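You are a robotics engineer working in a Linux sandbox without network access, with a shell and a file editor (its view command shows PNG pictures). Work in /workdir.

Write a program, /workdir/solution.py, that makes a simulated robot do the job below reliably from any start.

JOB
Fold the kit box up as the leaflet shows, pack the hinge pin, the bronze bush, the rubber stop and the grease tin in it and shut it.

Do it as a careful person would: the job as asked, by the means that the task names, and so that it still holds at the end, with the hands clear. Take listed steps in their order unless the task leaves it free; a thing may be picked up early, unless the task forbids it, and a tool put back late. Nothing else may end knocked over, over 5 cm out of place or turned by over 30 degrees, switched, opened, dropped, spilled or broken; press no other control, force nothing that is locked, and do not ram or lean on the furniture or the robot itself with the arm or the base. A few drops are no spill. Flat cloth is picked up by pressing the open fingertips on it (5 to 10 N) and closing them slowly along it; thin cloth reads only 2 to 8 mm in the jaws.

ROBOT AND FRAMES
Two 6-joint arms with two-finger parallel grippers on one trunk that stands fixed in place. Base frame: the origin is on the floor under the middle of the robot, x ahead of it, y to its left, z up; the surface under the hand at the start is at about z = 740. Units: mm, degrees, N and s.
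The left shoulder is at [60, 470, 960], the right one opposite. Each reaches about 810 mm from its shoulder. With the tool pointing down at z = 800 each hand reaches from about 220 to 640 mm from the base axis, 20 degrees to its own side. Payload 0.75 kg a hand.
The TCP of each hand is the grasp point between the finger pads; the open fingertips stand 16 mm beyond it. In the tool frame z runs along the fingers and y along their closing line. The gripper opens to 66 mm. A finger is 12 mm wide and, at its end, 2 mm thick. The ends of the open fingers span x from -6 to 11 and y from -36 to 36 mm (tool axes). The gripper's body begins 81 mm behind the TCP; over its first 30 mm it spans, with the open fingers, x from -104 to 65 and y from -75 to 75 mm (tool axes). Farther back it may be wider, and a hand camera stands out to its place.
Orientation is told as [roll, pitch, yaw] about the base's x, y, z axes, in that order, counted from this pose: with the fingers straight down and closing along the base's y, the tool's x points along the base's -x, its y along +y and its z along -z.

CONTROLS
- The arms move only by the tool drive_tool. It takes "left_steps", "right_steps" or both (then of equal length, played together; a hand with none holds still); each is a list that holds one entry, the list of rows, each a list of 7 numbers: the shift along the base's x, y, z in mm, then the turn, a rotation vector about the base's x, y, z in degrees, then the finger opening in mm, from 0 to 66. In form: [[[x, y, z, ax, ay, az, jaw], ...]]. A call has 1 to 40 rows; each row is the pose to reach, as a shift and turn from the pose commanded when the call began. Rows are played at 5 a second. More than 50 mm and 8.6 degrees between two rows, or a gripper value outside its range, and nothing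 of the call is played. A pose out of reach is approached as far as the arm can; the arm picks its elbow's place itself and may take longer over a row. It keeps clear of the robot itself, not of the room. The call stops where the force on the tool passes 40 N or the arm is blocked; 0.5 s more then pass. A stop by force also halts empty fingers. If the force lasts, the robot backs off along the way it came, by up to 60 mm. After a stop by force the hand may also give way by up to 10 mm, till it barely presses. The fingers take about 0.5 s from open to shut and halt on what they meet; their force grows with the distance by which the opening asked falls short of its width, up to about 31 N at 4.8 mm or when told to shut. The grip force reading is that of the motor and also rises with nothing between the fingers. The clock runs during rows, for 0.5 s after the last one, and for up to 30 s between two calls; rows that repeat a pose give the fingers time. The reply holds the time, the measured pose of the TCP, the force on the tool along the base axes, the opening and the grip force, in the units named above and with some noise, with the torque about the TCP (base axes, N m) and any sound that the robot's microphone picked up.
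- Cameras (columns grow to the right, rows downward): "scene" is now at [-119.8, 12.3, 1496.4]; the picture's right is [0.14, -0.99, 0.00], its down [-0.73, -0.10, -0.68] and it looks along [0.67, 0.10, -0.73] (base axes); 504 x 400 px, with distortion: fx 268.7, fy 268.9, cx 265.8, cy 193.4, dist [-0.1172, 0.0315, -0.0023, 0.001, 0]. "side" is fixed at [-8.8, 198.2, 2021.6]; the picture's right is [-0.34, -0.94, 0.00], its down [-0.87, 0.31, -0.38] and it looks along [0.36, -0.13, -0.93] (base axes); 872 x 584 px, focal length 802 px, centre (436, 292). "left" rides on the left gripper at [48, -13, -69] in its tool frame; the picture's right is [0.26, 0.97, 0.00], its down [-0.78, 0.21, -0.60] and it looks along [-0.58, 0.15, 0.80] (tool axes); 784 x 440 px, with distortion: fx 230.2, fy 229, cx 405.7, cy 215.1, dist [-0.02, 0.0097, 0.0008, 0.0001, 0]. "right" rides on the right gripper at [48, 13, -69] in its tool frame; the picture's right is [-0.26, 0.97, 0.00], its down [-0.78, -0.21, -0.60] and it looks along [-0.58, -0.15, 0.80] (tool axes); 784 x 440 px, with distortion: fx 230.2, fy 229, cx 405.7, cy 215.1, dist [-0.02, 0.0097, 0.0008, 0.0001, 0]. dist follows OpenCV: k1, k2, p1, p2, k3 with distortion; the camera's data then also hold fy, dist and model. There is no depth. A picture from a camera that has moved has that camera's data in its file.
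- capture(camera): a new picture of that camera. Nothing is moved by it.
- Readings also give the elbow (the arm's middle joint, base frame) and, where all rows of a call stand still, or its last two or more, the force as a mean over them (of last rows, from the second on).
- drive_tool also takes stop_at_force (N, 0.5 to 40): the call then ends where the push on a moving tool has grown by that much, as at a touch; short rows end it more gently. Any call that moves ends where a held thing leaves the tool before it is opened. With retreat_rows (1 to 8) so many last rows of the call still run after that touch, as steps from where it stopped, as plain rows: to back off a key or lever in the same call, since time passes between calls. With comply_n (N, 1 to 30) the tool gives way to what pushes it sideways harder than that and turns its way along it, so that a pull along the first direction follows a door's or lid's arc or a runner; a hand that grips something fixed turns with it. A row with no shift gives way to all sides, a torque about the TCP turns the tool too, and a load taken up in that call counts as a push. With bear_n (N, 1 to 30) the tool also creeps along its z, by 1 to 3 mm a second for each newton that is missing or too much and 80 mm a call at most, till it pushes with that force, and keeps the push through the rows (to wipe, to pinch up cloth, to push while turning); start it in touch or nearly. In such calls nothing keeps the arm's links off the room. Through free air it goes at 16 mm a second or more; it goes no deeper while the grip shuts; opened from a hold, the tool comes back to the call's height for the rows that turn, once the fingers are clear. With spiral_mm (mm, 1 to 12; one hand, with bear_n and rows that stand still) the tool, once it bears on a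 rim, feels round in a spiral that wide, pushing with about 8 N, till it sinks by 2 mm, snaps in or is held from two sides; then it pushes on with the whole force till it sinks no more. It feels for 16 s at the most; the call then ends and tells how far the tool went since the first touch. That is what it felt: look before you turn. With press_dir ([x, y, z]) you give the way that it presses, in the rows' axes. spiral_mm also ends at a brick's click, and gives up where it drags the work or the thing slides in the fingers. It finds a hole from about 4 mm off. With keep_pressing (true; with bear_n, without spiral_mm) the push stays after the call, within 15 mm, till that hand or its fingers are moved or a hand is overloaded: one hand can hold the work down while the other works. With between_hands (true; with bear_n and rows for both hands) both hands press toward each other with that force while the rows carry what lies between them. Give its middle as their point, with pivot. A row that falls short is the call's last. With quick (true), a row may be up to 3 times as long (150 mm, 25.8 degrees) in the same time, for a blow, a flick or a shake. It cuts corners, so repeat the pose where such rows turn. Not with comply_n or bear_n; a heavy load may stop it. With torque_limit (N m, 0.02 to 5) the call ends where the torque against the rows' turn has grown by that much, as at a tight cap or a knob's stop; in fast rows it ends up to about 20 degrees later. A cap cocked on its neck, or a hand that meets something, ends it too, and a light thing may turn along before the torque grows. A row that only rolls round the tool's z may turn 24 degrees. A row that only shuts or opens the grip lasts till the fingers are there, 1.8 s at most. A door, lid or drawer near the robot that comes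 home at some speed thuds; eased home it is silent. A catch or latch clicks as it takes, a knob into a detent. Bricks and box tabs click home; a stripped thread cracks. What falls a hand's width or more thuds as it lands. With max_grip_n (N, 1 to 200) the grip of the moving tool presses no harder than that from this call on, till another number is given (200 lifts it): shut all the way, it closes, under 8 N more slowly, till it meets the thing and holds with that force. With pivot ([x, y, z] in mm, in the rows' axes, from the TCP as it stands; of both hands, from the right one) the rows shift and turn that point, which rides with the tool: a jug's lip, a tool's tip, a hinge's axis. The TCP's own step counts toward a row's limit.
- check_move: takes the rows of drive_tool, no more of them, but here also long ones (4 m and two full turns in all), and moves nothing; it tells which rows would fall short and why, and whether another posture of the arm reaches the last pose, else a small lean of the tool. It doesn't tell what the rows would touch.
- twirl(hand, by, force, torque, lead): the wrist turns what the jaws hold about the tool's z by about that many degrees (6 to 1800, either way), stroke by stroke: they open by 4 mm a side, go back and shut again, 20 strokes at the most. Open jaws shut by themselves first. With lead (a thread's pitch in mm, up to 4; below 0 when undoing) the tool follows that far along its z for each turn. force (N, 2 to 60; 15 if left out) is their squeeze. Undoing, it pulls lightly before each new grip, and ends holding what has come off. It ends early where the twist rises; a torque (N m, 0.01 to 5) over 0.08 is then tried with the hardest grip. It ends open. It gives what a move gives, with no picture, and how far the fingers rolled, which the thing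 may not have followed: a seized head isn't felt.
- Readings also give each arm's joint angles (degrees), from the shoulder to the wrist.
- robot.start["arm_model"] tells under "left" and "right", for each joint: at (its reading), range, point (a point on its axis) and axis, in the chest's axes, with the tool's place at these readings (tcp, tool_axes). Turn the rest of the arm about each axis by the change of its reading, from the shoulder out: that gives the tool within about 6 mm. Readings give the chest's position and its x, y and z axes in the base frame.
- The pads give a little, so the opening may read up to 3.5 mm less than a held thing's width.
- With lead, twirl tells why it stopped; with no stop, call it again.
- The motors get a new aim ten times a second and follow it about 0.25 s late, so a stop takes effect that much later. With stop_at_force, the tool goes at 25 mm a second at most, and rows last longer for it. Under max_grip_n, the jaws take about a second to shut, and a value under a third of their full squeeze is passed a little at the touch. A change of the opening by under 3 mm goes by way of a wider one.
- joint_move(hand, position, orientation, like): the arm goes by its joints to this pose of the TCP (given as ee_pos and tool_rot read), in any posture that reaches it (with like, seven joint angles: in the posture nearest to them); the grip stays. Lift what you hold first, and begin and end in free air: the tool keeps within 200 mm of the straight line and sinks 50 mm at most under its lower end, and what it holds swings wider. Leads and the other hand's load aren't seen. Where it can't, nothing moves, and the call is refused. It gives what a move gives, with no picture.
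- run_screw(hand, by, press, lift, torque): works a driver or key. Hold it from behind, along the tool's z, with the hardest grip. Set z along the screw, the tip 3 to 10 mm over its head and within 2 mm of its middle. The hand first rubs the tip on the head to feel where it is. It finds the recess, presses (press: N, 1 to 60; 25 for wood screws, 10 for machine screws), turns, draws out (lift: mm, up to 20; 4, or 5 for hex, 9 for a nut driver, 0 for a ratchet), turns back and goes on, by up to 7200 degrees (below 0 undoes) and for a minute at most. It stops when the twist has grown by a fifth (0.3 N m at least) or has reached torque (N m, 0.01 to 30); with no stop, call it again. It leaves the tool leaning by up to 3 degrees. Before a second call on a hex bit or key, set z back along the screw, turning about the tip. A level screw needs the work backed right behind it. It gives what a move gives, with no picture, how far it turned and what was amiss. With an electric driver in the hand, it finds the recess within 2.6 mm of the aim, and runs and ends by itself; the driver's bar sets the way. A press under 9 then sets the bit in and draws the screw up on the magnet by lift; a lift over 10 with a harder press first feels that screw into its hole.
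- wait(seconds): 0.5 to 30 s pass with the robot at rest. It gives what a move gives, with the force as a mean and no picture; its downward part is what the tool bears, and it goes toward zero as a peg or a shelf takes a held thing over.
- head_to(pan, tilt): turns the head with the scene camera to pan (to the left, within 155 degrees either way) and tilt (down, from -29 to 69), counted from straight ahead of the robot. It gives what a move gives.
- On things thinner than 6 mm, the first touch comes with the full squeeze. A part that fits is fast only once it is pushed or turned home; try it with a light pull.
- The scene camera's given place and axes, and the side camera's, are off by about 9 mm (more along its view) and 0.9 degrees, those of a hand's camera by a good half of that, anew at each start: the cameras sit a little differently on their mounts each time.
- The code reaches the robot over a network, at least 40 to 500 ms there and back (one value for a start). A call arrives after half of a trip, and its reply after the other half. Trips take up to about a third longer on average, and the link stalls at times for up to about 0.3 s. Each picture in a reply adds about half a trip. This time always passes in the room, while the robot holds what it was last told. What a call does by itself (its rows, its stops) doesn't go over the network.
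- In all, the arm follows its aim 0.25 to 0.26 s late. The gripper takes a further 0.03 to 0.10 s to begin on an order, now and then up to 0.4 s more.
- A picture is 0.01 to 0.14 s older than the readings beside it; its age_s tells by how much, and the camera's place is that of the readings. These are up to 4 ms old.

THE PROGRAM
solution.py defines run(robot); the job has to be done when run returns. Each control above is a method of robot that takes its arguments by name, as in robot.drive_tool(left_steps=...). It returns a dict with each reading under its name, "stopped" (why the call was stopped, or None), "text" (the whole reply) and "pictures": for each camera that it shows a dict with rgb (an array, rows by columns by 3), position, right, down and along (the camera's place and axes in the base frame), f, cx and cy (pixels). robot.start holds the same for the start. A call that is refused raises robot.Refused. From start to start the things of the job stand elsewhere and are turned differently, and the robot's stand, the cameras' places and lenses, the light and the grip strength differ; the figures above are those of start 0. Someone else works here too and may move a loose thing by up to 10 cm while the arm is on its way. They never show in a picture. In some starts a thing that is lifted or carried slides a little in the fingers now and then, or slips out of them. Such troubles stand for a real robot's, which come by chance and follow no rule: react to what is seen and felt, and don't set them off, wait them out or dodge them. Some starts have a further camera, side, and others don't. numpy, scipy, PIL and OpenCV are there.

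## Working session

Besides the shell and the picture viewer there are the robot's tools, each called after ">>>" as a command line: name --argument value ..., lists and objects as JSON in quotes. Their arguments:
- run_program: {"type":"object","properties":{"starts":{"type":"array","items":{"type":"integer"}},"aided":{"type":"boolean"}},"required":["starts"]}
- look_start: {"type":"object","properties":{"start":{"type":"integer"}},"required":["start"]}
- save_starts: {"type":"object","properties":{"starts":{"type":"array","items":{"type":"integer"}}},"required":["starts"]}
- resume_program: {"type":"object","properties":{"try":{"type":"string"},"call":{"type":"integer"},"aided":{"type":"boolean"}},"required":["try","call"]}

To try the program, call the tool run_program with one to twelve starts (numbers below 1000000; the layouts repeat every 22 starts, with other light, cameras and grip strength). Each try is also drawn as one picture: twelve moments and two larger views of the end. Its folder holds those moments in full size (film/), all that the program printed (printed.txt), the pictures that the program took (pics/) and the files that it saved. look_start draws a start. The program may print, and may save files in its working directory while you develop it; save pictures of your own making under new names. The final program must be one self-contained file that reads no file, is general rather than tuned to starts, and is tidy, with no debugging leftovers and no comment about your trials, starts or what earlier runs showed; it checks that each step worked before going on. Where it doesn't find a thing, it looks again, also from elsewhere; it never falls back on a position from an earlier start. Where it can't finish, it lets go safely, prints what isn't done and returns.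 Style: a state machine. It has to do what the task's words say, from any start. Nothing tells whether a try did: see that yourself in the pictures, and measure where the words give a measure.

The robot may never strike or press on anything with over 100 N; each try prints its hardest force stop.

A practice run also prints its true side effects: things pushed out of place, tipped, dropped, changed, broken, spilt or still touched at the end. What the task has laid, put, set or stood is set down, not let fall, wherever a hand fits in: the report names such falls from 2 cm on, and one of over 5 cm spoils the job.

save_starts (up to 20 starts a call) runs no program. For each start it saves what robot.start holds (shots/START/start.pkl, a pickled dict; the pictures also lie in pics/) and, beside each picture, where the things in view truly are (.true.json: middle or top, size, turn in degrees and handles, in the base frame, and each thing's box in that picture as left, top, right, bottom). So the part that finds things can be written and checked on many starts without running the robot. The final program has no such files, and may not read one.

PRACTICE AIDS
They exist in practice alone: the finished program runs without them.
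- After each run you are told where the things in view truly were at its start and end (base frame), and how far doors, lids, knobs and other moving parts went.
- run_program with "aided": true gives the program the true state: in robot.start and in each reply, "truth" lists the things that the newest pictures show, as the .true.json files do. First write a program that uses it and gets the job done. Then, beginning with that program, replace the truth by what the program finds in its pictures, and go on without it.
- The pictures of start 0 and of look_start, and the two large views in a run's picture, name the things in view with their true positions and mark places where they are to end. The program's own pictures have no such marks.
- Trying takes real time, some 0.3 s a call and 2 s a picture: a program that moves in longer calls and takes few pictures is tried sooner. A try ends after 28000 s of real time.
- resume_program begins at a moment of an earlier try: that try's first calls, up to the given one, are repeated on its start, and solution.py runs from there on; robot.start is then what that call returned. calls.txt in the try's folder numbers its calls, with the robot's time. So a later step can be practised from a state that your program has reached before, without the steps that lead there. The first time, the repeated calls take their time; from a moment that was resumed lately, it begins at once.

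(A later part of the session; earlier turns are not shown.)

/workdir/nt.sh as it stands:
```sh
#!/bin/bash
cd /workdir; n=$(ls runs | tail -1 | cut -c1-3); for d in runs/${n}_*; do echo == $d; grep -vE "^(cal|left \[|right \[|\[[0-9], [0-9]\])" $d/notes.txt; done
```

```bash
cd /workdir; cat src/25_room.py src/30_sight.py src/35_moves.py
```

```text
# ---------------------------------------------------------------- clearances

PLINTH_FRONT, PLINTH_TOP = 180, 881
FINGER_SECTIONS = ((16, (-1, 9.3), (0, 1.5)), (-22, (-14, 17), (3, 16)), (-45, (-21, 22), (5, 27)), (-78, (-33, 28), (5, 31)))


def block(xs, ys, zs, spacing=18):
    axes = [np.linspace(low, high, int((high - low) / spacing) + 2) for low, high in (xs, ys, zs)]
    return np.stack(np.meshgrid(*axes), -1).reshape(-1, 3)


def finger_points():
    depth, widths, thickness = (np.array(column)[::-1] for column in zip(*FINGER_SECTIONS))
    return np.array([(x, np.interp(z, depth, y), z) for z in np.arange(16, -79, -4.0) for y in thickness.T
                     for x in np.linspace(*(np.interp(z, depth, w) for w in widths.T), 3)])


FINGER = finger_points()
HAND_BODY = np.vstack([block((-38, 22), (-75, 75), (-110, -81)), block((-104, -45), (-22, 22), (-138, -100)),
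                       block((-22, 22), (-30, 30), (-218, -110)), block((38, 64), (-24, 24), (-90, -64))])


def hand_points(pose):
    """Points on the fingers and on the gripper's body, in the base frame."""
    finger = FINGER + vec(0, pose.jaw / 2, 0)
    return [points @ pose.axes.T + pose.tcp for points in (np.vstack([finger, finger * vec(1, -1, 1)]), HAND_BODY)]


def gap_between(a, b):
    return cdist(np.vstack(hand_points(a)), np.vstack(hand_points(b))).min()


def gap_to_plinth(pose):
    points = np.vstack(hand_points(pose))
    return np.maximum(points[:, 0] - PLINTH_FRONT, points[:, 2] - PLINTH_TOP).min()


def gaps_to_card(points, card):
    """The least distance of the points from each panel's surface."""
    gaps = {}
    for name, (matrix, shift) in card.frames().items():
        panel, local = PANELS[name], (points - shift) @ matrix
        outside = (local @ panel.normals.T - (panel.corners * panel.normals).sum(1)).max(1)
        gaps[name] = np.hypot(np.maximum(outside, 0), local[:, 2]).min() - HALF
    return gaps


# ---------------------------------------------------------------- seeing

FINGER_OUTLINE = (((14.6, 11.45, -10), (9.3, 0.4, 16)), ((9.3, 0, 16), (-1, 0, 16)), ((-1, 0, 16), (-13.05, 3.1, -20)))


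class View:
    """A picture with its camera, whose place can be corrected."""

    def __init__(self, picture):
        self.picture = picture
        self.eye = np.array(picture["position"], float)
        axes = np.stack([picture[k] for k in ("right", "down", "along")], 1)
        self.axes = Rotation.from_matrix(axes).as_matrix()
        self.doubt = vec(15, 15, 15, 3, 3, 3)
        self.rgb = cv2.GaussianBlur(np.asarray(picture["rgb"], np.float32), (0, 0), 0.7)
        self.light = self.rgb.mean(2)
        self.tan = self.rgb[..., 0] - self.rgb[..., 2]
        self.hue = self.tan / (self.light + 10)

    def nudge(self, by):
        self.eye, self.axes = self.eye + by[:3], turn(by[3:]) @ self.axes

    def project(self, points):
        c = self.picture
        local = (points - self.eye) @ self.axes
        depth = np.maximum(local[..., 2], 0.35 * np.hypot(local[..., 0], local[..., 1]) + 1e-6)
        x, y = local[..., 0] / depth, local[..., 1] / depth
        k1, k2, p1, p2, k3 = c.get("dist", np.zeros(5))
        r = x * x + y * y
        bulge = 1 + r * (k1 + r * (k2 + r * k3))
        x, y = x * bulge + 2 * p1 * x * y + p2 * (r + 2 * x * x), y * bulge + p1 * (r + 2 * y * y) + 2 * p2 * x * y
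        return np.stack([c["cx"] + c["f"] * x, c["cy"] + c.get("fy", c["f"]) * y], -1)

    def shows(self, pixels, border=3):
        return ((pixels > border) & (pixels < vec(*self.light.shape[::-1]) - 1 - border)).all(-1)

    def across(self, points, along, outward):
        """Pixels of edge points and the unit normals of the edges in the picture."""
        pixels = self.project(points)
        tangent = self.project(points + 0.1 * along) - pixels
        normals = unit(tangent[:, ::-1] * vec(1, -1) + 1e-12)
        sense = ((self.project(points + 0.1 * outward) - pixels) * normals).sum(1)
        return pixels, normals * np.where(sense < 0, -1, 1)[:, None]

    def slopes(self, points, normals):
        """Pixels across each edge per mm that its point moves, and per unit that the camera is nudged."""
        pixels = self.project(points)
        per_mm = np.stack([((self.project(points + 0.1 * e) - pixels) * normals).sum(1) * 10 for e in np.eye(3)], 1)
        return per_mm, -np.hstack([per_mm, np.cross(points - self.eye, per_mm) * RAD])

    def from_above(self, xs, ys, height):
        """The picture laid on a level plane, rows along x; also which cells it shows."""
        grid = np.stack(np.broadcast_arrays(xs[:, None], ys[None, :], height), -1)
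        pixels = self.project(grid).astype(np.float32)
        return cv2.remap(self.rgb, pixels[..., 0], pixels[..., 1], cv2.INTER_LINEAR), self.shows(pixels, 1)


def peaks(response, offsets, weight=1.0):
    """Sub-pixel offset and height of the best peak in each row."""
    inner = response[:, 1:-1]
    tops = (inner >= response[:, :-2]) & (inner >= response[:, 2:])
    score = (response * weight)[:, 1:-1] * tops
    best, rows = score.argmax(1) + 1, np.arange(len(response))
    a, b, c = response[rows, best - 1], response[rows, best], response[rows, best + 1]
    shift = np.clip(0.5 * (a - c) / (a - 2 * b + c - 1e-9), -1, 1)
    return offsets[best] + shift * (offsets[1] - offsets[0]), score.max(1)


def fit_flat(view, card, reaches=(20, 10, 5, 3, 3)):
    """Moves the camera until the flat card's outline fits. Gives the fit's information matrix or None."""
    points, outward, _ = card.edges()
    beside = np.isfinite(card.hits(view.eye, points + 6 * outward)).any(0)
    points, outward = points[~beside], outward[~beside]
    points[:, 2] += np.where(((view.eye - points) * outward).sum(1) > 0, -HALF, HALF)
    along = np.cross(UP, outward)
    pixels, normals = view.across(points, along, outward)
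    shown = view.shows(pixels)
    if shown.sum() < 40:
        return None
    lit = cv2.erode(view.light, np.ones((5, 5))) > 0.22 * np.percentile(view.light, 85)
    hue, axes, total = np.where(lit, cv2.blur(view.hue, (3, 3)), np.nan), view.axes, np.zeros(6)
    span = np.arange(-2, 2.01, 1 / view.doubt[3]) * view.doubt[3]

    def contrast(tilt):
        view.axes = turn(tilt) @ axes
        moved = view.project(points[shown])
        return np.nansum(np.clip(sample(hue, moved - 6 * normals[shown]) - sample(hue, moved + 6 * normals[shown]), -0.5, 0.5))

    total[3:] = max((axes @ vec(a, b, 0) for a in span for b in span), key=contrast)
    view.axes = turn(total[3:]) @ axes
    for reach in reaches:
        pixels, normals = view.across(points, along, outward)
        offsets = np.arange(-reach - 3, reach + 3.1, 0.5)
        line = pixels[:, None] + normals[:, None] * offsets[:, None]
        tan, light, tint = (sample(image, line) for image in (view.tan, view.light, view.hue))
        plain = (tint[:, :-12] - tint[:, 12:] > 0.25) & (light[:, 12:] > 0.25 * light[:, :-12])
        found, strength = peaks(tan[:, 5:-7] - tan[:, 7:-5], offsets[6:-6], plain)
        good = view.shows(pixels) & (strength > 4)
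        if good.sum() < 40:
            return None
        slope, step, scale = view.slopes(points[good], normals[good])[1], np.zeros(6), reach
        for _ in range(6):
            weight = 1 / (1 + ((found[good] - slope @ step) / scale) ** 2)
            information = slope.T @ (slope * weight[:, None])
            step = np.linalg.solve(information + np.diag(view.doubt ** -2),
                                   slope.T @ (weight * found[good]) - total / view.doubt ** 2)
            scale = max(0.6, reach / 8, scale / 2)
        view.nudge(step)
        total += step
    close = np.abs(found[good] - slope @ step) < 0.8
    return information if close.sum() > max(40, 0.7 * good.sum()) else None


def flat_mask(card, xs, ys):
    mask = np.zeros((len(xs), len(ys)), np.float32)
    for name, (matrix, shift) in card.frames().items():
        corners = (PANELS[name].corners @ matrix.T + shift)[:, 1::-1]
        cv2.fillConvexPoly(mask, np.round((corners - (ys[0], xs[0])) / (xs[1] - xs[0]) * 16).astype(np.int32), 1, shift=4)
    return mask


def find_flat(view):
    """The flat card that best explains the tan patch on the table, and how well it does."""
    xs, ys, around = np.arange(-150, 1000, 5.0), np.arange(-750, 750, 5.0), np.arange(-340, 341, 5.0)
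    rgb, shown = view.from_above(xs, ys, TABLE + 3)
    tan = (rgb[..., 0] - rgb[..., 2]) * shown
    middle = tan[(xs > 250) & (xs < 650)][:, np.abs(ys) < 450]
    low, high = np.percentile(middle, (30, 90))
    tan = np.clip((tan - low) / (high - low + 1e-6), 0, 1).astype(np.float32)
    best = (-np.inf, None)
    for hand in (1, -1):
        for yaw in range(-88, 90, 4):
            inside = flat_mask(Card(0, 0, yaw, hand), around, around)
            ring = cv2.dilate(inside, np.ones((9, 9))) - inside
            score = cv2.matchTemplate(tan, inside / inside.sum() - ring / ring.sum(), cv2.TM_CCORR)
            row, column = np.unravel_index(score.argmax(), score.shape)
            if score.max() > best[0]:
                best = (score.max(), Card(xs[row] + 340, ys[column] + 340, yaw, hand))
    return best[1], best[0]


def fit_mount(arm, pictures):
    """Shift and turn of the hand camera on its mount, from the open fingers in its pictures; with information."""
    view = View(dict(pictures[0], rgb=np.mean([p["rgb"] for p in pictures], 0)))
    view.eye, view.axes = arm.mount
    points, along = [], []
    for s in (1, -1):
        for ends in FINGER_OUTLINE:
            a, b = (np.array(ends) + vec(0, 33, 0)) * vec(1, s, 1)
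            points += [a + (b - a) * part for part in np.linspace(0.15, 0.85, 9)]
            along += [unit(b - a) * s] * 9
    points, along = np.array(points), np.array(along)
    outward = np.cross(unit(points - view.eye), along)
    normals = view.across(points, along, outward)[1]
    shifts = np.stack(np.meshgrid(*[np.arange(-18, 18.1, 1.2)] * 3), -1).reshape(-1, 1, 3)
    pixels, shade = view.project(points - shifts), np.log(np.clip(view.light, 10, 80))
    total = np.r_[shifts[(sample(shade, pixels + 4 * normals) - sample(shade, pixels - 4 * normals)).sum(1).argmax(), 0], 0, 0, 0]
    view.nudge(total)
    prior = vec(4, 4, 5, 0.3, 0.3, 0.3) ** -2
    for reach in (8, 5, 3, 3):
        pixels, normals = view.across(points, along, outward)
        offsets = np.arange(-reach - 1, reach + 1.1, 0.5)
        light = sample(view.light, pixels[:, None] + normals[:, None] * offsets[:, None])
        found = peaks(light[:, 4:] - light[:, :-4], offsets[2:-2])[0]
        slope, step = view.slopes(points, normals)[1], np.zeros(6)
        for scale in (reach, 2, 1):
            weight = 1 / (1 + ((found - slope @ step) / scale) ** 2)
            information = slope.T @ (slope * weight[:, None]) + np.diag(prior)
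            step = np.linalg.solve(information, slope.T @ (weight * found) - prior * total)
        view.nudge(step)
        total += step
    return total, information


def hand_view(arm, picture):
    """The view of a hand camera, placed as well as the arm's errors are known."""
    view = View(picture)
    axes = view.axes @ Rotation.from_matrix(arm.mount[1]).as_matrix().T
    view.joints = arm.solve(Pose(view.eye + axes @ (TIP - arm.mount[0]), axes, 0))
    tcp, true_axes = arm.chain(arm.true_joints(view.joints))[2:]
    view.eye = tcp + true_axes @ (arm.mount[0] + arm.mount_error[:3])
    view.axes = true_axes @ turn(arm.mount_error[3:]) @ axes.T @ view.axes
    return view


ERROR_DOUBT = vec(1, 1, 1, 2, 2, 2, 0.01, 0.2, 0.2, 0.25, 0.25, 0.25, 0.01, 0.1, 0.15, 0.5, 0.5, 0.5)


def calibrate(arms, pictures, card):
    """Finds both arms' errors and the card's place from hand pictures of the flat card.

    Gives the number of pictures that fitted for each arm."""
    size = 24 * len(arms) + 3
    fixed, pull, rows, counts = np.zeros((size, size)), np.zeros(size), [], []
    fixed[-3:, -3:] = np.diag(vec(20, 20, 3) ** -2)
    for index, arm in enumerate(arms):
        joints, mount = slice(24 * index, 24 * index + 18), slice(24 * index + 18, 24 * index + 24)
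        fixed[joints, joints] = np.diag(ERROR_DOUBT ** -2)
        pull[joints] = -arm.errors / ERROR_DOUBT ** 2
        arm.mount_error, fixed[mount, mount] = fit_mount(arm, pictures[arm])
        counts.append(0)
        for picture in pictures[arm]:
            view = hand_view(arm, picture)
            eye, axes = view.eye, view.axes
            information = fit_flat(view, card)
            if information is None:
                continue
            points, spins, _, tool = arm.chain(arm.true_joints(view.joints))
            slope = np.zeros((6, size))
            slope[:, joints] = np.vstack([np.cross(spins, eye - points).T * RAD, spins.T]) @ arm.error_basis(view.joints)
            slope[:, mount] = np.kron(np.eye(2), tool)
            slope[0, -3] = slope[1, -2] = -1
            slope[:, -1] = -np.r_[np.cross(UP, eye - card.at(0, 0, 0)) * RAD, UP]
            spread = np.linalg.inv(information + 1e-4 * np.eye(6)) + np.diag(vec(0.7, 0.7, 0.5, 0.15, 0.15, 0.15) ** 2)
            rows.append((slope, np.r_[view.eye - eye, rotvec(view.axes @ axes.T)], np.linalg.inv(spread)))
            counts[-1] += 1
    trust = np.ones(len(rows))
    for _ in range(5):
        found = np.linalg.solve(fixed + sum(t * a.T @ w @ a for t, (a, _, w) in zip(trust, rows)),
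                                pull + sum(t * a.T @ w @ b for t, (a, b, w) in zip(trust, rows)))
        trust = [1 / (1 + (a @ found - b) @ w @ (a @ found - b) / 20) for a, b, w in rows]
    for a, b, w in rows: note("cal", (a @ found - b).round(1), round((a @ found - b) @ w @ (a @ found - b), 1))  # DEV
    for index, arm in enumerate(arms):
        arm.errors = arm.errors + found[24 * index:24 * index + 18]
        arm.mount_error = arm.mount_error + found[24 * index + 18:24 * index + 24]
    card.state[:3] += found[-3:]
    return counts


# ---------------------------------------------------------------- folding moves

CREASE_STIFFNESS = 1.6 * RAD
BITE = 11
U, V = vec(1, 0, 0), vec(0, 1, 0)


def ray(degrees):
    return vec(cos(degrees), sin(degrees))


class Stance:
    """Poses of a hand whose fingers close across a crease, told by distance from the crease and height.

    `camera` is the hand camera's side in card coordinates; the fingers point `lean` degrees away from it."""

    def __init__(self, card, panel, along, camera, lean):
        self.card, self.panel, self.camera, self.lean = card, PANELS[panel], camera, lean
        self.origin, self.outward = self.panel.crease + along * np.abs(self.panel.axis), self.panel.way

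    def pose(self, out, height, roll=0, jaw=66, finger=0, along=0, push=(0, 0)):
        """`finger` is 1 to place the outer fingertip, -1 the inner one. A roll above 0 lowers the outer finger."""
        outward, camera = self.card.axes @ self.outward, self.card.axes @ self.camera
        down = -UP * cos(roll) - outward * sin(roll)
        tip = self.card.at(*self.origin) + out * outward + (height + 5 * abs(sin(self.lean))) * UP + along * camera
        return Pose(tip - finger * jaw / 2 * (outward * cos(roll) - UP * sin(roll)),
                    tool_axes(down * cos(self.lean) - camera * sin(self.lean), camera), jaw, push[0] * outward + push[1] * UP)

    def place(self, pose, finger=0):
        """Distance from the crease, height and way along the crease of a fingertip."""
        outward, closing = self.card.axes @ self.outward, pose.axes[:, 1]
        tip = pose.tip + finger * np.sign(closing @ outward) * closing * pose.jaw / 2 - self.card.at(*self.origin)
        return vec(tip @ outward, tip[2] - 5 * abs(sin(self.lean)), tip @ self.card.axes @ self.camera)


def pressing(card, u, v, heading, tilt, spin):
    """Shut fingers on the card, the hand leaning toward `heading` (0: away from the robot, 90: toward the lid)."""
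    frame = turn(UP * heading) @ turn([0, tilt, 0]) @ turn(UP * spin)
    return Pose(card.at(u, v, 4 + 5 * sin(tilt) * abs(cos(spin))), tool_axes(card.axes @ -frame[:, 2], card.axes @ frame[:, 0]), 0)


def fold_path(stance, angles, roll):
    """The outer finger carries the panel's free edge round its crease."""
    panel, poses = stance.panel, []
    for angle in angles:
        tip = vec(0, HALF) + panel.depth * ray(angle) + HALF * ray(angle - 90) - BITE * ray(max(angle, 85 - roll))
        force = CREASE_STIFFNESS * panel.width * angle / 2 / (panel.depth - BITE)
        poses.append(stance.pose(*tip, roll, 66, 1, push=force * ray(angle + 90)))
    return poses


def ear_path(stance):
    """The inner finger sweeps an ear round its crease, then the fingers squeeze it against its side."""
    return [stance.pose(out, 27, 0, jaw, -1, along) for out, along, jaw in
            ((42, 34, 20), (5, 38, 30), (-15, 30, 45), (-28, 10, 55), (-28, -10, 50), (-22, -30, 40), (-1, -32, 8))]


def roll_path(stance):
    """The inner finger rolls the inner wall over, while the outer one comes up behind the front wall."""
    poses = []
    for front, curl, roll, gap in ((0, 28, 35, None), (20, 35, 35, None), (40, 50, 35, None), (56, 68, 35, None), (70, 90, 35, 4),
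                                   (84, 103, 30, 0), (90, 120, 15, 0), (90, 140, 3, 0), (90, 160, 0, 0), (90, 180, 0, 0)):
        slope = front + curl
        edge = vec(0, HALF) + 49 * ray(front) + 7 * ray(front + curl / 2) + 45.5 * ray(slope) + HALF * ray(slope - 90)
        tip = edge - 13 * ray(max(slope, 113 - roll))
        jaw = 0 if gap is None else (HALF + gap - (tip - (0, HALF)) @ ray(front - 90)) / (ray(-roll) @ ray(front - 90))
        poses.append(stance.pose(*tip, roll, jaw, -1, push=min(front, 70) / 18 * ray(front + 100)))
    return poses
```

```bash
cd /workdir; cat src/40_job.py exp/dev.py exp/e9.py
```

```text
# ---------------------------------------------------------------- the job

def leaning(arm, heading, tilt, spin=0.0):
    """Tool axes leaning `tilt` from upright toward `heading` (0: to the other arm, 90: away from the robot)."""
    s = arm.side
    return turn(UP * s * (heading - 90)) @ turn([0, -tilt, 0]) @ DOWNWARD @ turn(UP * s * spin)


class Job:
    def __init__(self, robot):
        self.robot, self.body = robot, Body(robot)
        self.card = None

    def picture(self, camera):
        picture = self.robot.capture(camera=camera)["pictures"][camera]
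        SPY.log.append(dict(camera=camera, picture=picture, n=SPY.n, true=dict(SPY.fresh), angles=SPY.angles(self.card.hand if self.card else 1), state=None if self.card is None else self.card.state.copy(), hand=self.card and self.card.hand, arms={a.name: (a.joints, a.opening, a.errors, a.mount_error, a.mount) for a in self.body.arms}))  # DEV
        return picture

    def swing(self, goals):
        return self.body.play({arm: swung(arm, arm.goal, pose) + [pose] for arm, pose in goals.items()})

    def parked(self, arm):
        return Pose(vec(300, 330 * arm.side, 960), leaning(arm, 45, 0), 66)

    def survey(self):
        body = self.body
        self.swing({arm: self.parked(arm) for arm in body.arms})
        self.robot.head_to(pan=0, tilt=52)
        scene = View(self.picture("scene"))
        self.card, score = find_flat(scene)
        middle = self.card.at(0, 64, 0)
        pictures = {arm: [] for arm in body.arms}
        for arm in body.arms:
            for ahead, aside, height, *lean in ((-60, 170, 150, 35, 0, 0), (50, 170, 120, -10, 20, 0), (0, 200, 80, 0, 30, 0),
                                                (-30, 60, 110, 10, 30, -80), (-120, 100, 110, 60, 15, 0), (10, 90, 130, 40, 20, 70)):
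                pose = Pose(middle + vec(ahead, aside * arm.side, height), leaning(arm, *lean), 66)
                for _ in range(15):
                    if arm.room(pose) < 5:
                        pose = pose.shifted(15 * unit((arm.shoulder - pose.tip) * vec(1, 1, 0)))
                self.swing({arm: pose})
                note(arm.name, arm.solve(pose), "miss", arm.miss(), arm.aim - arm.joints, arm.sliding)  # DEV
                arm.lag += 0.5 * arm.miss()
                pictures[arm].append(self.picture(arm.name))
            self.swing({arm: self.parked(arm)})
        for _ in range(2):
            counts = calibrate(body.arms, pictures, self.card)
        note(counts, self.card.state[:3], [(a.errors, a.mount_error, a.lag) for a in body.arms], SPY.tell())  # DEV
        for arm in body.arms:
            arm.goal = arm.pose.with_jaw(66)
        self.lid_arm, self.front_arm = body.arms[::self.card.hand]

    def other(self, arm):
        return self.body.left if arm is self.body.right else self.body.right

    def own_side(self, arm):
        """The way to the arm's end of the card, in card coordinates."""
        return V if arm is self.lid_arm else -V

    def standoff(self, arm, pose):
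        back = self.card.axes @ self.own_side(arm) * 50
        return pose.pushing().shifted(back + UP * max(0, TABLE + 100 - pose.tip[2]))

    def come_near(self, goals):
        """Brings hands over the poses where they are to work and looks at the card from there."""
        self.swing({arm: self.standoff(arm, pose) for arm, pose in goals.items()})
        for arm in goals:
            arm.lag += 0.7 * arm.miss()
        self.look(goals)

    def descend(self, arm, pose, gap=0):
        """Comes down on a pose from above and stops `gap` over it."""
        pose = pose.pushing().shifted(UP * gap)
        self.body.move(arm, [pose.shifted(UP * max(0, TABLE + 75 - pose.tip[2])), pose])
        self.body.settle(arm, 1.2)

    def withdraw(self, *arms):
        tracks = {}
        for arm in arms:
            free = arm.pose.with_jaw(arm.goal.jaw)
            above = free.shifted(UP * max(20, TABLE + 75 - free.tip[2]))
            tracks[arm] = straight(arm.goal, [free, above, self.standoff(arm, above)], 20)
        self.body.play(tracks)

    def holding(self, arm, u, v, tilt=35):
        side = self.own_side(arm)[1]
        return pressing(self.card, u, v, 90 * side, tilt, 90 * side)

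    def hold(self, arm, pose, force=18, against=(0, 0, 0)):
        self.descend(arm, pose, 6)
        self.body.move(arm, [pose.pushing(-3 * UP), pose.pushing(-force * UP + against)], step=4, rest=0)

    def drag(self, place):
        """Slides the card over the table with a fingertip of each hand."""
        spots = {self.front_arm: -40, self.lid_arm: 200}
        self.come_near({arm: self.holding(arm, 0, v, 25) for arm, v in spots.items()})
        for arm, v in spots.items():
            self.hold(arm, self.holding(arm, 0, v, 25), 7)
        start = self.card.state[:3].copy()
        count = int(np.abs((place - start) * vec(1, 1, 3)).max() / 7) + 2
        tracks = {arm: [arm.goal] for arm in spots}
        for part in np.arange(1, count + 1) / count:
            self.card.state[:3] = start + part * (place - start)
            for arm, v in spots.items():
                pose = self.holding(arm, 0, v, 25)
                tracks[arm].append(pose.pushing(2 * unit(pose.tip - tracks[arm][-1].tip) - 7 * UP))
        self.body.play(tracks)
        self.withdraw(*spots)

    def loosen(self, arm, panel, along, camera, lean):
        """Pinches a flat panel's edge against a finger that presses beyond its crease, and rolls the hand to lift it."""
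        stance, body = Stance(self.card, panel, along, camera, lean), self.body
        inner = stance.panel.depth - 61

        def pinch(roll, span, jaw, force=15):
            return stance.pose(inner, 4, roll, span, -1, push=(0, -force)).with_jaw(jaw)

        self.come_near({arm: pinch(2.8, 66, 66)})
        self.descend(arm, pinch(2.8, 66, 66), 6)
        body.move(arm, [pinch(2.8, 66, 66, 2), pinch(2.8, 66, 66)], step=4)
        for roll in (-10, -36, -36, -36):
            self.say("down", arm, stance)  # DEV
            body.move(arm, [pinch(2.8, 61, 50)], rest=4, max_grip_n=10)
            self.say("pinched", arm, stance)  # DEV
            span = arm.opening
            body.play({arm: [pinch(r, span + r * abs(r) / 260, 48) for r in np.arange(1, roll - 1, -2.5)]})
            held = arm.opening > span - 8
            self.say(f"rolled {roll}", arm, stance)  # DEV
            body.move(arm, [pinch(roll, 66, 66)], rest=1, max_grip_n=200)
            if held and roll < -30:
                break
            body.move(arm, [pinch(2.8, 66, 66)])
        self.withdraw(arm)

    def overfold(self, arm, stance, angle, roll, spot, tilt):
        """Folds a loosened panel far enough over that it springs back to upright."""
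        helper = self.other(arm)
        self.come_near({arm: fold_path(stance, [20], roll)[0], helper: self.holding(helper, *spot, tilt)})
        path = fold_path(stance, np.linspace(24, angle, 22), roll)
        hold = self.holding(helper, *spot, tilt)
        self.hold(helper, hold, against=3 * unit((path[10].tip - hold.tip) * vec(1, 1, 0)))
        self.say("holds", helper, stance)  # DEV
        self.descend(arm, stance.pose(stance.panel.depth + 8, 8, roll, 66, 1))
        self.say("ready", arm, stance)  # DEV
        for part in (path[:6], path[6:11], path[11:16], path[16:] + path[-1:] * 3):
            self.body.play({arm: part})
            self.say("fold", arm, stance)  # DEV
        self.body.play({arm: [pose.pushing() for pose in path[::-2][1:8]]})
        self.withdraw(arm)
        self.withdraw(helper)

    def fold_ear(self, arm, side, lean, spot):
        helper, camera = self.other(arm), self.own_side(arm)
        stance = Stance(self.card, side + " side", 73 * camera[1], camera, lean)
        self.come_near({arm: ear_path(stance)[0], helper: self.holding(helper, *spot)})
        self.hold(helper, self.holding(helper, *spot))
        path = ear_path(stance)
        self.descend(arm, path[0])
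        for part in (path[1:4], path[4:6], path[6:]):
            self.body.move(arm, part, step=8, rest=2)
            self.say("ear", arm, stance)  # DEV
        self.body.move(arm, [stance.pose(-40, 30, 0, 60, -1, -25)], step=8)
        self.withdraw(arm)
        self.withdraw(helper)

    def roll_front(self):
        arm, helper, stance = self.front_arm, self.lid_arm, Stance(self.card, "front", 0, -U, 0)
        self.come_near({arm: roll_path(stance)[0], helper: self.holding(helper, 0, 40)})
        self.hold(helper, self.holding(helper, 0, 40), against=self.card.axes @ V * -3)
        path = roll_path(stance)
        self.descend(arm, stance.pose(112, 7, 35, 0))
        for pose in path:
            self.body.move(arm, [pose], step=6, rest=0)
            self.say("roll", arm, stance)  # DEV
        self.body.move(arm, [arm.goal.with_jaw(0)], rest=3)
        self.say("squeezed", arm, stance)  # DEV
        self.body.move(arm, [arm.goal.with_jaw(30)], rest=2)
        self.withdraw(arm)
        self.withdraw(helper)


import pickle, time, traceback
np.set_printoptions(suppress=True, linewidth=220, precision=1)
_NOTES = []
def note(*a):
    _NOTES.append(" ".join(f"{x:.1f}" if isinstance(x, float) else str(x) for x in a))
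    if globals().get("OFFLINE"): print(_NOTES[-1])
class Spy:
    def __init__(s, robot):
        s._r = robot; s.start = robot.start; s.Refused = robot.Refused; s.log = []; s.true = {}; s.n = 0; s.calls = []; s.abort = True; s.marks = {}; s.t = 0; s._eat(robot.start)
        global SPY; SPY = s
        if globals().get("RESUME"):
            dummy = dict(position=np.zeros(3), right=vec(1, 0, 0), down=vec(0, 1, 0), along=UP)
            s.start = dict(s.start if "left_ee_pos" in s.start else robot.wait(seconds=0.5), pictures=dict(left=dummy, right=dummy))
    def _eat(s, r):
        s.fresh = {t["name"]: t for t in r.get("truth") or []}; s.true.update(s.fresh)
    def __getattr__(s, k):
        def f(**kw):
            r = getattr(s._r, k)(**kw); s.n += 1; s._eat(r); s.last = r; s.t = r.get('t', s.t)
            if k != "check_move":
                for l in r["text"].split("\n"):
                    if not l.startswith(("t:", "left_", "right_", "chest", "head", "taken", "stops so far", "left joints allow", "right joints allow")): note(f"   !call {s.n}:", l[:200])
                if s.abort and (r['stopped'] or 'out of reach' in r['text']): raise RuntimeError('stop')
            return r
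        return f
    def angles(s, hand=1):
        out = {}
        for n, t in s.fresh.items():
            if "now" in t:
                n = n[8:].replace("left", "near" if hand > 0 else "far").replace("right", "far" if hand > 0 else "near").replace("lid wing", "wing").replace("lid flap", "flap").replace("wall top", "rim").replace(" wall", "")
                out[n] = t["now"]
        return out
    def tell(s, hand=1):
        b = s.fresh.get("kit box", {})
        return f"#{s.n} box {b.get('centre')} {b.get('yaw')} tilt {b.get('tilt')} " + " ".join(f"{k}={v:.0f}" for k, v in sorted(s.angles(hand).items()) if abs(v) > 1.5)
    def save(s):
        pickle.dump(s.log, open("log.pkl", "wb")); pickle.dump(s.calls, open("calls.pkl", "wb")); open("notes.txt", "w").write("\n".join(_NOTES) + "\n")
def vet(arm, poses, other=None):
    return f"room {min(arm.room(p) for p in poses):.0f} q {arm.solve(poses[0]).round()} plinth {min(gap_to_plinth(p) for p in poses):.0f} table {min(hand_points(p)[1][:,2].min()-TABLE for p in poses):.0f}" + (f" hand {min(gap_between(p, other) for p in poses):.0f}" if other else "")
def mark(job, name):
    """Saves the job's state so that a later try can resume here."""
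    def plain(o):
        if isinstance(o, Arm): return ("Arm", o.name)
        if isinstance(o, (Pose, Card)): return (type(o).__name__, dict(o.__dict__))
        if isinstance(o, dict): return ("dict", {k: plain(v) for k, v in o.items()})
        return ("", o)
    state = dict(job={k: plain(v) for k, v in job.__dict__.items() if k not in ("robot", "body")},
                 **{a.name: {k: plain(v) for k, v in a.__dict__.items()} for a in job.body.arms})
    SPY.marks[name] = (SPY.n, pickle.dumps(state)); note(f"== {name} @{SPY.n} t={SPY.t}", SPY.tell(job.card.hand if job.card else 1))
    pickle.dump(SPY.marks, open("marks.pkl", "wb"))
def restore(job, blob=None):
    blob = blob or globals().get("RESUME")
    if not blob: return None
    import base64
    name, SPY.n, state = pickle.loads(base64.b64decode(blob)); state = pickle.loads(state)
    def rich(o):
        kind, v = o
        if kind == "Arm": return getattr(job.body, v)
        if kind == "dict": return {k: rich(x) for k, x in v.items()}
        if kind:
            x = globals()[kind].__new__(globals()[kind]); x.__dict__.update(v); return x
        return v
    for o, key in ((job, "job"), (job.body.left, "left"), (job.body.right, "right")):
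        o.__dict__.update({k: rich(v) for k, v in state[key].items()})
    return name
def _say(j, tag, arm, stance):
    note(f"{tag:10s} out {stance.place(arm.pose, 1)} in {stance.place(arm.pose, -1)[:2]} miss {arm.miss()[:3] @ j.card.axes} jaw {arm.opening} F {(arm.force @ j.card.axes).round()}", SPY.tell(j.card.hand, True))
Job.say = _say
def _tell(s, hand=1, changes=False):
    b = s.fresh.get("kit box"); a = s.angles(hand); old = s.__dict__.setdefault("told", {})
    show = {k: v for k, v in a.items() if abs(v - (old.get(k, 0) if changes else 0)) > 1.5}; old.update(show if changes else a)
    short = lambda k: "".join(w[0] for w in k.split()) if " " in k else k
    return f"#{s.n} " + (f"box {b['centre'][0]:.0f},{b['centre'][1]:.0f},{b['yaw']:.0f} " + (f"TILT {b['tilt']} " if b['tilt'] else "") if b else "") + " ".join(f"{short(k)}={v:.0f}" for k, v in sorted(show.items()))
Spy.tell = _tell
CENTRES = {"floor": (0, 0), "front": (0, -101), "rim": (0, -129), "inner": (0, -156.5), "back": (0, 101), "lid": (0, 197), "flap": (0, 288.5)}
for _n, _s in (("near", -1), ("far", 1)): CENTRES.update({_n + " side": (116.2 * _s, 0), _n + " front ear": (116.3 * _s, -103), _n + " back ear": (116.3 * _s, 101), _n + " wing": (105 * _s, 201)})
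def true_card(fresh, guess):
    from scipy.optimize import least_squares
    c = guess.folded(); seen = {}
    for n, t in fresh.items():
        if "now" in t or n == "kit box":
            n = n[8:].replace("left", "near" if c.hand > 0 else "far").replace("right", "far" if c.hand > 0 else "near").replace("lid wing", "wing").replace("lid flap", "flap").replace("wall top", "rim").replace(" wall", "") or "floor"
            if "ear" not in n and "wing" not in n: seen[n] = t["centre"]
            if n != "floor": c[n] = t["now"]
    def res(x):
        c.state[:3] = x; f = c.frames()
        return np.concatenate([(f[n][0] @ vec(*CENTRES[n], 0) + f[n][1] - p)[:2] for n, p in seen.items()] + [(x - guess.state[:3]) * 1e-3])
    res(least_squares(res, guess.state[:3]).x); return c
def _look(j, arms):
    for arm in j.body.arms: j.picture(arm.name)
    c = true_card(SPY.fresh, j.card); dx, dy, dyaw = j.frame_error
    c.state[:2] = (turn(UP * dyaw) @ vec(*c.state[:2], 0))[:2] + (dx, dy); c.state[2] += dyaw
    j.card.state[:] = c.state
def frame_error(j):
    c = true_card(SPY.true, j.card); dyaw = j.card.state[2] - c.state[2]
    j.frame_error = (*(j.card.state[:2] - (turn(UP * dyaw) @ vec(*c.state[:2], 0))[:2]), dyaw)
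if not hasattr(Job, "look"): Job.look = _look
def run(robot):
    j=Job(Spy(robot)); b=j.body
    F=lambda: j.front_arm; L=lambda: j.lid_arm
    def park(a): j.swing({a:j.parked(a)})
    steps=dict(
     survey=lambda:(j.survey(),frame_error(j)),
     drag=lambda:j.drag(vec(428,-55*j.card.hand,0)),
     c_ns=lambda:(park(L()),j.loosen(F(),'near side',-15,-V,5)),
     c_fs=lambda:j.loosen(F(),'far side',-25,-V,25),
     c_in=lambda:j.loosen(F(),'inner',0,-U,0),
     c_nw=lambda:(park(F()),j.loosen(L(),'near wing',15,V,5)),
     c_fw=lambda:j.loosen(L(),'far wing',15,V,20),
     c_fl=lambda:j.loosen(L(),'flap',0,-U,0),
     o_ns=lambda:j.overfold(F(),Stance(j.card,'near side',-15,-V,20),155,5,(45,35),35),
     o_fs=lambda:j.overfold(F(),Stance(j.card,'far side',-15,-V,33),155,5,(-40,35),35),
     e_nb=lambda:j.fold_ear(L(),'near',15,(10,0)),
     e_fb=lambda:j.fold_ear(L(),'far',38,(-10,10)),
     e_nf=lambda:j.fold_ear(F(),'near',15,(0,10)),
     e_ff=lambda:j.fold_ear(F(),'far',25,(0,10)),
     roll=lambda:j.roll_front(),
     end=lambda:j.look(b.arms))
    try:
        at=restore(j); names=list(steps)
        for n in names[names.index(at) if at else 0:]:
            if n!='survey': mark(j,n)
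            steps[n]()
    except Exception: note(traceback.format_exc(limit=-4)[-900:])
    finally: SPY.save()
```

View /workdir/start0/pics/000_side.png

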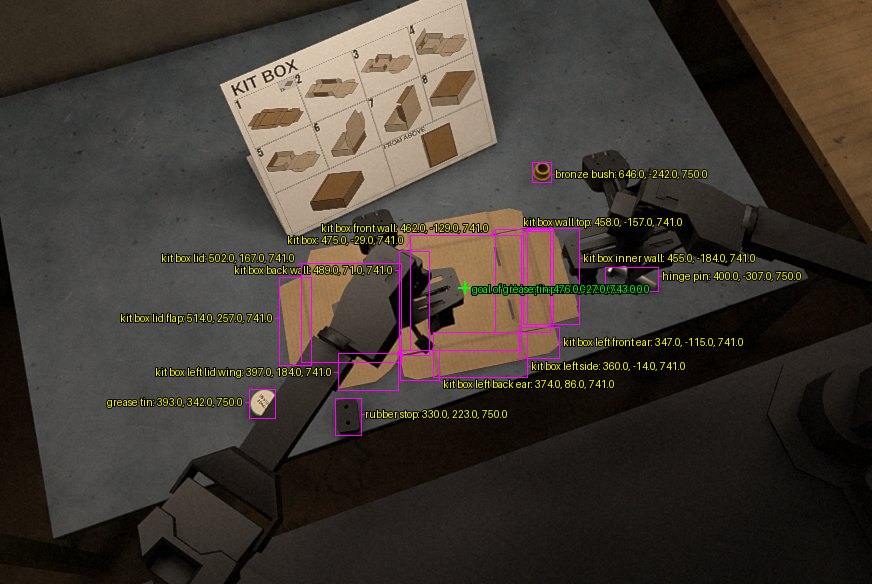

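```bash
cd /workdir; ls runs/016_start13 runs/016_start13/film; ./nt.sh | cut -c1-210 | head -120
```

```text
runs/016_start13:
calls.pkl
calls.txt
film
film.png
log.pkl
marks.pkl
notes.txt
pics
printed.txt
solution.py

runs/016_start13/film:
00_0s.png
01_14s.png
02_39s.png
03_59s.png
04_78s.png
05_96s.png
06_121s.png
07_146s.png
08_174s.png
09_206s.png
10_258s.png
11_301s.png
== runs/016_start13
== drag @29 t=42.6 #29 box 455,-109,5 
== c_ns @44 t=65.9 #44 box 439,-62,1 
down       out [55.4  2.   0.9] in [-10.4   5. ] miss [ 1.   0.8 -1.1] jaw 65.9 F [-0. -1. 14.] #53 box 439,-61,1 
pinched    out [48.4  2.5  0.7] in [-9.2  5. ] miss [ 0.7  0.6 -1.2] jaw 57.7 F [-3. -3. 15.] #54 box 438,-62,1 
rolled -10 out [45.7 14.1 -0.8] in [-10.4   5.1] miss [ 0.8 -0.7 -1.1] jaw 56.9 F [-7. -8. 18.] #55 box 439,-61,1 ns=14
down       out [53.5  2.  -2.4] in [-12.3   5. ] miss [-0.9 -2.  -1.1] jaw 65.9 F [7. 7. 4.] #57 box 442,-60,1 ns=0
pinched    out [48.1  2.5 -1.4] in [-7.2  4.9] miss [ 1.5 -1.3 -1.2] jaw 55.4 F [-4. -4.  8.] #58 box 439,-61,1 
rolled -36 out [29.9 35.3 -7.1] in [-10.4   5.9] miss [ 1.  -6.8 -1.6] jaw 49.9 F [-13. -10.  22.] #59 box 444,-58,0 ns=43
== c_fs @61 t=93.9 #61 box 448,-55,0 ns=17
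down       out [54.4  2.9 -0.5] in [-11.5   5.4] miss [ 0.   0.1 -1.8] jaw 65.9 F [13.  9. 14.] #69 box 448,-55,0 
pinched    out [49.3  3.3  2.9] in [-9.1  5.5] miss [-1.1  3.1 -1.9] jaw 58.5 F [7. 5. 9.] #70 box 448,-57,-1 
rolled -10 out [44.8 13.1  6.9] in [-10.    5.2] miss [-0.1  6.9 -0.6] jaw 55.4 F [12.  7.  8.] #71 box 446,-58,-2 fs=11
down       out [54.2  2.4  8.3] in [-10.4   5.8] miss [-0.4  8.  -1.7] jaw 64.7 F [-15.  -8.  21.] #73 box 444,-59,-2 fs=0
pinched    out [48.1  3.2  8.6] in [-1.8  5.3] miss [-4.2  8.3 -1.7] jaw 49.9 F [ 5.  3. 10.] #74 box 446,-59,-1 
rolled -36 out [27.6 33.2 10.8] in [-11.   6.] miss [-1.8 10.8 -2.3] jaw 47.2 F [9. 7. 9.] #75 box 441,-61,-2 
== c_in @77 t=117.0 #77 box 438,-61,-3 ns=17
down       out [50.5  1.3  1.3] in [-15.3   4.3] miss [ 1.3  0.1 -0.5] jaw 65.9 F [-1. -1. 20.] #84 box 438,-61,-3 
pinched    out [46.6  1.6  1.3] in [-14.5   4.1] miss [ 1.3  1.1 -0.3] jaw 61.2 F [-6. -6. 19.] #85 box 438,-62,-3 
rolled -10 out [44.9 14.   1.3] in [-14.9   4.5] miss [ 1.3  0.4 -0.5] jaw 60.5 F [-8. -8. 20.] #86 box 438,-62,-3 inner=7 rim=8
down       out [50.8  1.4  1.2] in [-15.1   4.3] miss [ 1.2  0.4 -0.5] jaw 65.9 F [7. 5. 8.] #88 box 438,-62,-3 inner=0 rim=1
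pinched    out [47.5  1.4  1.6] in [-12.9   4.1] miss [ 1.5  2.3 -0.2] jaw 60.5 F [-4. -5. 12.] #89 box 438,-63,-3 
rolled -36 out [29.6 39.2 -1.1] in [-16.    5.8] miss [-1.2  0.1 -2. ] jaw 56.6 F [-12. -14.  27.] #90 box 439,-62,-2 inner=31 rim=19
== c_nw @92 t=141.3 #92 box 441,-60,-2 inner=9 ns=17 rim=4
down       out [48.5 -0.1  1. ] in [-17.4   2.5] miss [ 2.3 -0.9  1.2] jaw 65.9 F [-3.  4. 16.] #101 box 441,-60,-2 
pinched    out [40.3  0.6  1. ] in [-17.3   2.7] miss [ 0.7 -1.   0.8] jaw 57.7 F [-6.  6. 16.] #102 box 440,-60,-2 
rolled -10 out [34.5 11.2  0.6] in [-17.5   2.8] miss [-0.2 -0.7  1.5] jaw 52.6 F [-8.  6. 14.] #103 box 440,-60,-2 
down       out [45.9  0.1  1.5] in [-19.6   3.2] miss [-0.1 -1.6  0.7] jaw 65.5 F [ 7. -7.  0.] #105 box 443,-59,-2 
pinched    out [40.5  1.1  2.1] in [-12.8   3. ] miss [ 3.1 -2.   0.5] jaw 53.4 F [-5.  4.  6.] #106 box 442,-58,-2 
rolled -36 out [18.2 30.3 -3.7] in [-19.2   3.5] miss [-0.2  3.5  1.5] jaw 46.0 F [-14.  10.  19.] #107 box 449,-64,-2 
== c_fw @109 t=167.4 #109 box 455,-67,-2 inner=9 ns=17
down       out [47.2  1.5 -0.4] in [-18.7   4. ] miss [-1.  -0.  -0.4] jaw 65.9 F [-1.  0. 14.] #117 box 455,-67,-2 
pinched    out [39.4  1.7  2.2] in [-17.1   4. ] miss [-0.4 -2.6 -0.3] jaw 56.6 F [12. -6.  6.] #118 box 453,-65,-2 
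rolled -10 out [32.4 11.   6.5] in [-17.4   4. ] miss [ 0.6 -6.5  0.9] jaw 50.3 F [13. -6.  5.] #119 box 451,-63,-1 fw=14
down       out [44.6  1.2  5.3] in [-19.9   5.4] miss [ 0.9 -5.3 -0.9] jaw 64.7 F [-17.   8.  18.] #121 box 450,-65,-1 fw=0
pinched    out [40.1  1.6  6. ] in [-11.4   4.1] miss [-3.6 -5.8 -0.3] jaw 51.5 F [ 9. -5.  5.] #122 box 451,-64,-1 
rolled -36 out [19.9 31.9  9.2] in [-19.1   4.6] miss [-1.5 -9.3 -0.5] jaw 47.6 F [ 4. -4.  7.] #123 box 447,-62,0 
== c_fl @125 t=190.7 #125 box 445,-63,1 inner=9
down       out [45.8  0.3  0.3] in [-20.   3.] miss [ 0.4 -0.9  0.8] jaw 65.9 F [ 3. -3. 16.] #131 box 445,-63,1 
pinched    out [42.   0.4  0.5] in [-17.6   2.8] miss [ 0.5 -2.7  0.9] jaw 59.7 F [-2.  3. 17.] #132 box 446,-61,1 
rolled -10 out [39.6 13.3  0.7] in [-18.    3.3] miss [ 0.6 -2.5  0.4] jaw 58.5 F [-10.   9.  20.] #133 box 446,-61,1 flap=18
down       out [46.6  0.7  0.7] in [-19.2   3.2] miss [ 0.4 -1.7  0.4] jaw 65.9 F [ 8. -4.  7.] #135 box 446,-63,1 flap=3
pinched    out [40.   1.4  0.5] in [-13.    3.3] miss [ 0.2 -4.   0.2] jaw 53.0 F [-4.  5.  8.] #136 box 447,-63,1 
rolled -36 out [20.7 32.1 -4.4] in [-16.9   4.2] miss [-4.5 -3.7  0.1] jaw 46.8 F [-12.  14.  23.] #137 box 449,-67,0 flap=53
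== o_ns @139 t=214.4 #139 box 452,-72,0 flap=22 inner=9
holds      out [-133.1    2.4  -53. ] in [-133.1    2.4] miss [ 3.4 -3.  -0.1] jaw 0.0 F [13. -6. 17.] #145 box 446,-70,0 
ready      out [58.1  7.6  0.4] in [-7.5 13.3] miss [0.7 0.2 0.4] jaw 65.9 F [-5. -7.  3.] #149 box 446,-70,0 
fold       out [30.8 35.1 -8.7] in [-34.9  40.7] miss [ 3.2 -8.8 -4.6] jaw 65.9 F [-8. -2. -1.] #150 box 446,-70,0 ns=59
fold       out [-4.9 43.8 -4.4] in [-70.4  50.6] miss [-8.7 -3.8 -4.5] jaw 65.9 F [-11.  -3.   2.] #151 box 446,-70,0 ns=106
fold       out [-40.   37.    9.2] in [-105.4   44.5] miss [-23.3  10.5  -1.5] jaw 65.9 F [-8. -5.  3.] #152 box 445,-70,0 ns=62
fold       out [-46.1  13.3   8.9] in [-111.7   18.9] miss [-11.8   9.8   5.9] jaw 65.9 F [-7. -6.  3.] #153 box 445,-70,0 
== o_fs @156 t=241.4 #156 box 445,-69,0 inner=9 ns=62 rim=4
holds      out [-131.8    1.   -50.5] in [-131.8    1. ] miss [ 0.3 -0.5  0.3] jaw 0.0 F [ 3. -8. 18.] #163 box 445,-70,0 
ready      out [57.7  8.8 -2.3] in [-7.9 14.5] miss [-0.3 -2.1 -0.7] jaw 65.9 F [-17.  -8.   4.] #167 box 445,-70,0 
fold       out [22.8 32.6 -5.7] in [-42.8  39. ] miss [ 4.7 -5.1 -2.5] jaw 65.9 F [16.  7. -4.] #168 box 445,-70,0 
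fold       out [-11.8  39.4 -11.4] in [-77.2  46.8] miss [ 15.6 -10.2  -0.4] jaw 65.9 F [13.  7. -6.] #169 box 445,-70,0 
fold       out [-37.9  29.7 -11.6] in [-103.2   37.7] miss [21.2 -9.8  5.5] jaw 65.9 F [13.  6. -5.] #170 box 445,-70,0 
fold       out [-52.8   7.8  -2. ] in [-118.2   15.6] miss [18.4 -0.6 10.3] jaw 65.9 F [ 6.  4. -1.] #171 box 445,-70,0 
== e_nb @174 t=268.0 #174 box 445,-70,0 inner=9 ns=62 rim=4
ear        out [27.8 30.7 14.4] in [-26.   29.5] miss [ 1.4 -4.6 -3.1] jaw 53.8 F [-16.  26.  13.] #184 box 454,-79,0 TILT 2 back=-7 front=2 nbe=15 ns=118
ear        out [ 22.4  26.7 -34.4] in [-16.6  26.2] miss [4.9 4.6 0.6] jaw 39.0 F [-10.  16.   4.] #185 box 457,-81,0 back=-2 nbe=8 ns=113
ear        out [  5.7  27.  -35.7] in [-2.5 26.9] miss [-1.4  3.7  0.1] jaw 8.2 F [ 1. -0.  1.] #186 box 457,-81,0 back=0 nbe=0 ns=96
== e_fb @189 t=292.4 #189 box 457,-81,0 inner=9 ns=66 rim=4
   !call 196: left hand out of reach, approached as far as the arm can: row 3 (row 3: joint 2 at its end (1 is at the shoulder); short by 7.0 mm and 0.0 degrees)
Traceback (most recent call last):
  File "solution.py", line 853, in descend
    self.body.move(arm, [pose.shifted(UP * max(0, TABLE + 75 - pose.tip[2])), pose])
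    ~~~~~~~~~~~~~~^^^^^^^^^^^^^^^^^^^^^^^^^^^^^^^^^^^^^^^^^^^^^^^^^^^^^^^^^^^^^^^^^^
  File "solution.py", line 233, in move
    return self.play({arm: straight(arm.goal, poses, step) + [poses[-1]] * rest}, **options)
           ~~~~~~~~~^^^^^^^^^^^^^^^^^^^^^^^^^^^^^^^^^^^^^^^^^^^^^^^^^^^^^^^^^^^^^^^^^^^^^^^^
  File "solution.py", line 221, in play
    reply = self.robot.drive_tool(**steps, **options)
  File "solution.py", line 982, in f
    if s.abort and (r['stopped'] or 'out of reach' in r['text']): raise RuntimeError('stop')
                                                                  ^^^^^^^^^^^^^^^^^^^^^^^^^^
RuntimeError: stop
```

```bash
cd /workdir; cat exp/k2.py; ls runs; ls exp
```

```text
import sys; sys.path.insert(0,'.')
from lib import *
from scipy.optimize import least_squares
np.set_printoptions(precision=2)
run=sys.argv[1]
st=pickle.load(open('shots/13/start.pkl','rb'))
calls=pickle.load(open(run+'/calls.pkl','rb'))
img=np.full((600,1500,3),255,np.uint8)
for row,name in enumerate(('left','right')):
    a=Arm(name,st); G=[];Q=[];P=[];S=[];D_=[];prev=None
    for c in calls:
        c=c[name]
        if prev is not None and a.pose_at(c['q'],0).tip[2]>775 and np.abs(c['aim']-prev['aim']).max()>3:
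            G.append(np.diag(a.error_basis(c['q'])[:,12:])); Q.append(c['q']); P.append(c['P']); S.append(c['s']); D_.append(c['aim']-prev['aim'])
        prev=c
    G,Q,S,D_=map(np.array,(G,Q,S,D_))
    def D(x): return np.array([a.solve(Pose(t+x[:3],A,0)) for t,A in P])-Q
    def res(x,show=False):
        d=D(x); out=[]
        for j in range(6):
            A=np.c_[S[:,j],G[:,j]+1e-9]; k=np.linalg.lstsq(A,d[:,j],rcond=1e-4)[0]; out.append(A@k-d[:,j])
            if show:
                print(name,j+1,'fric',k[0].round(2),'sag/Nm',k[1].round(3),'res deg',out[-1].std().round(2),'G',G[:,j].min().round(2),G[:,j].max().round(2))
                gx=G[:,j] if j else Q[:,0]
                for g,y,s in zip(gx,d[:,j],S[:,j]): cv2.circle(img,(int(j*250+20+210*(g-gx.min())/np.ptp(gx)),int(row*300+100-y*70)),3,(255,0,0) if s>.9 else (0,0,255) if s<-.9 else (0,150,0),-1)
                for y in(-2,-1,0,1): cv2.line(img,(j*250+10,row*300+100-y*70),(j*250+240,row*300+100-y*70),(0,0,0) if y==0 else (200,200,200))
        return np.r_[np.concatenate(out),x*0.05]
    x=least_squares(res,np.zeros(3)).x; print(len(Q),x); res(x,True)
cv2.imwrite('pics/v.png',img)
003_start0
004_start0
004_start6
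004_start9
005_start10
006_start10
007_start13
008_start13
009_start13
010_start13
011_start13
012_start13
013_start13
014_start13
015_start13
016_start13
a1.py
a2.py
base0.py
cal.pkl
dev.py
e1.py
e2.py
e3.py
e4.py
e5.py
e6.py
e7.py
e8.py
e9.py
flat.py
geo.py
k1.py
k2.py
kin.py
kin2.py
lay.py
t1.py
tips.py
```

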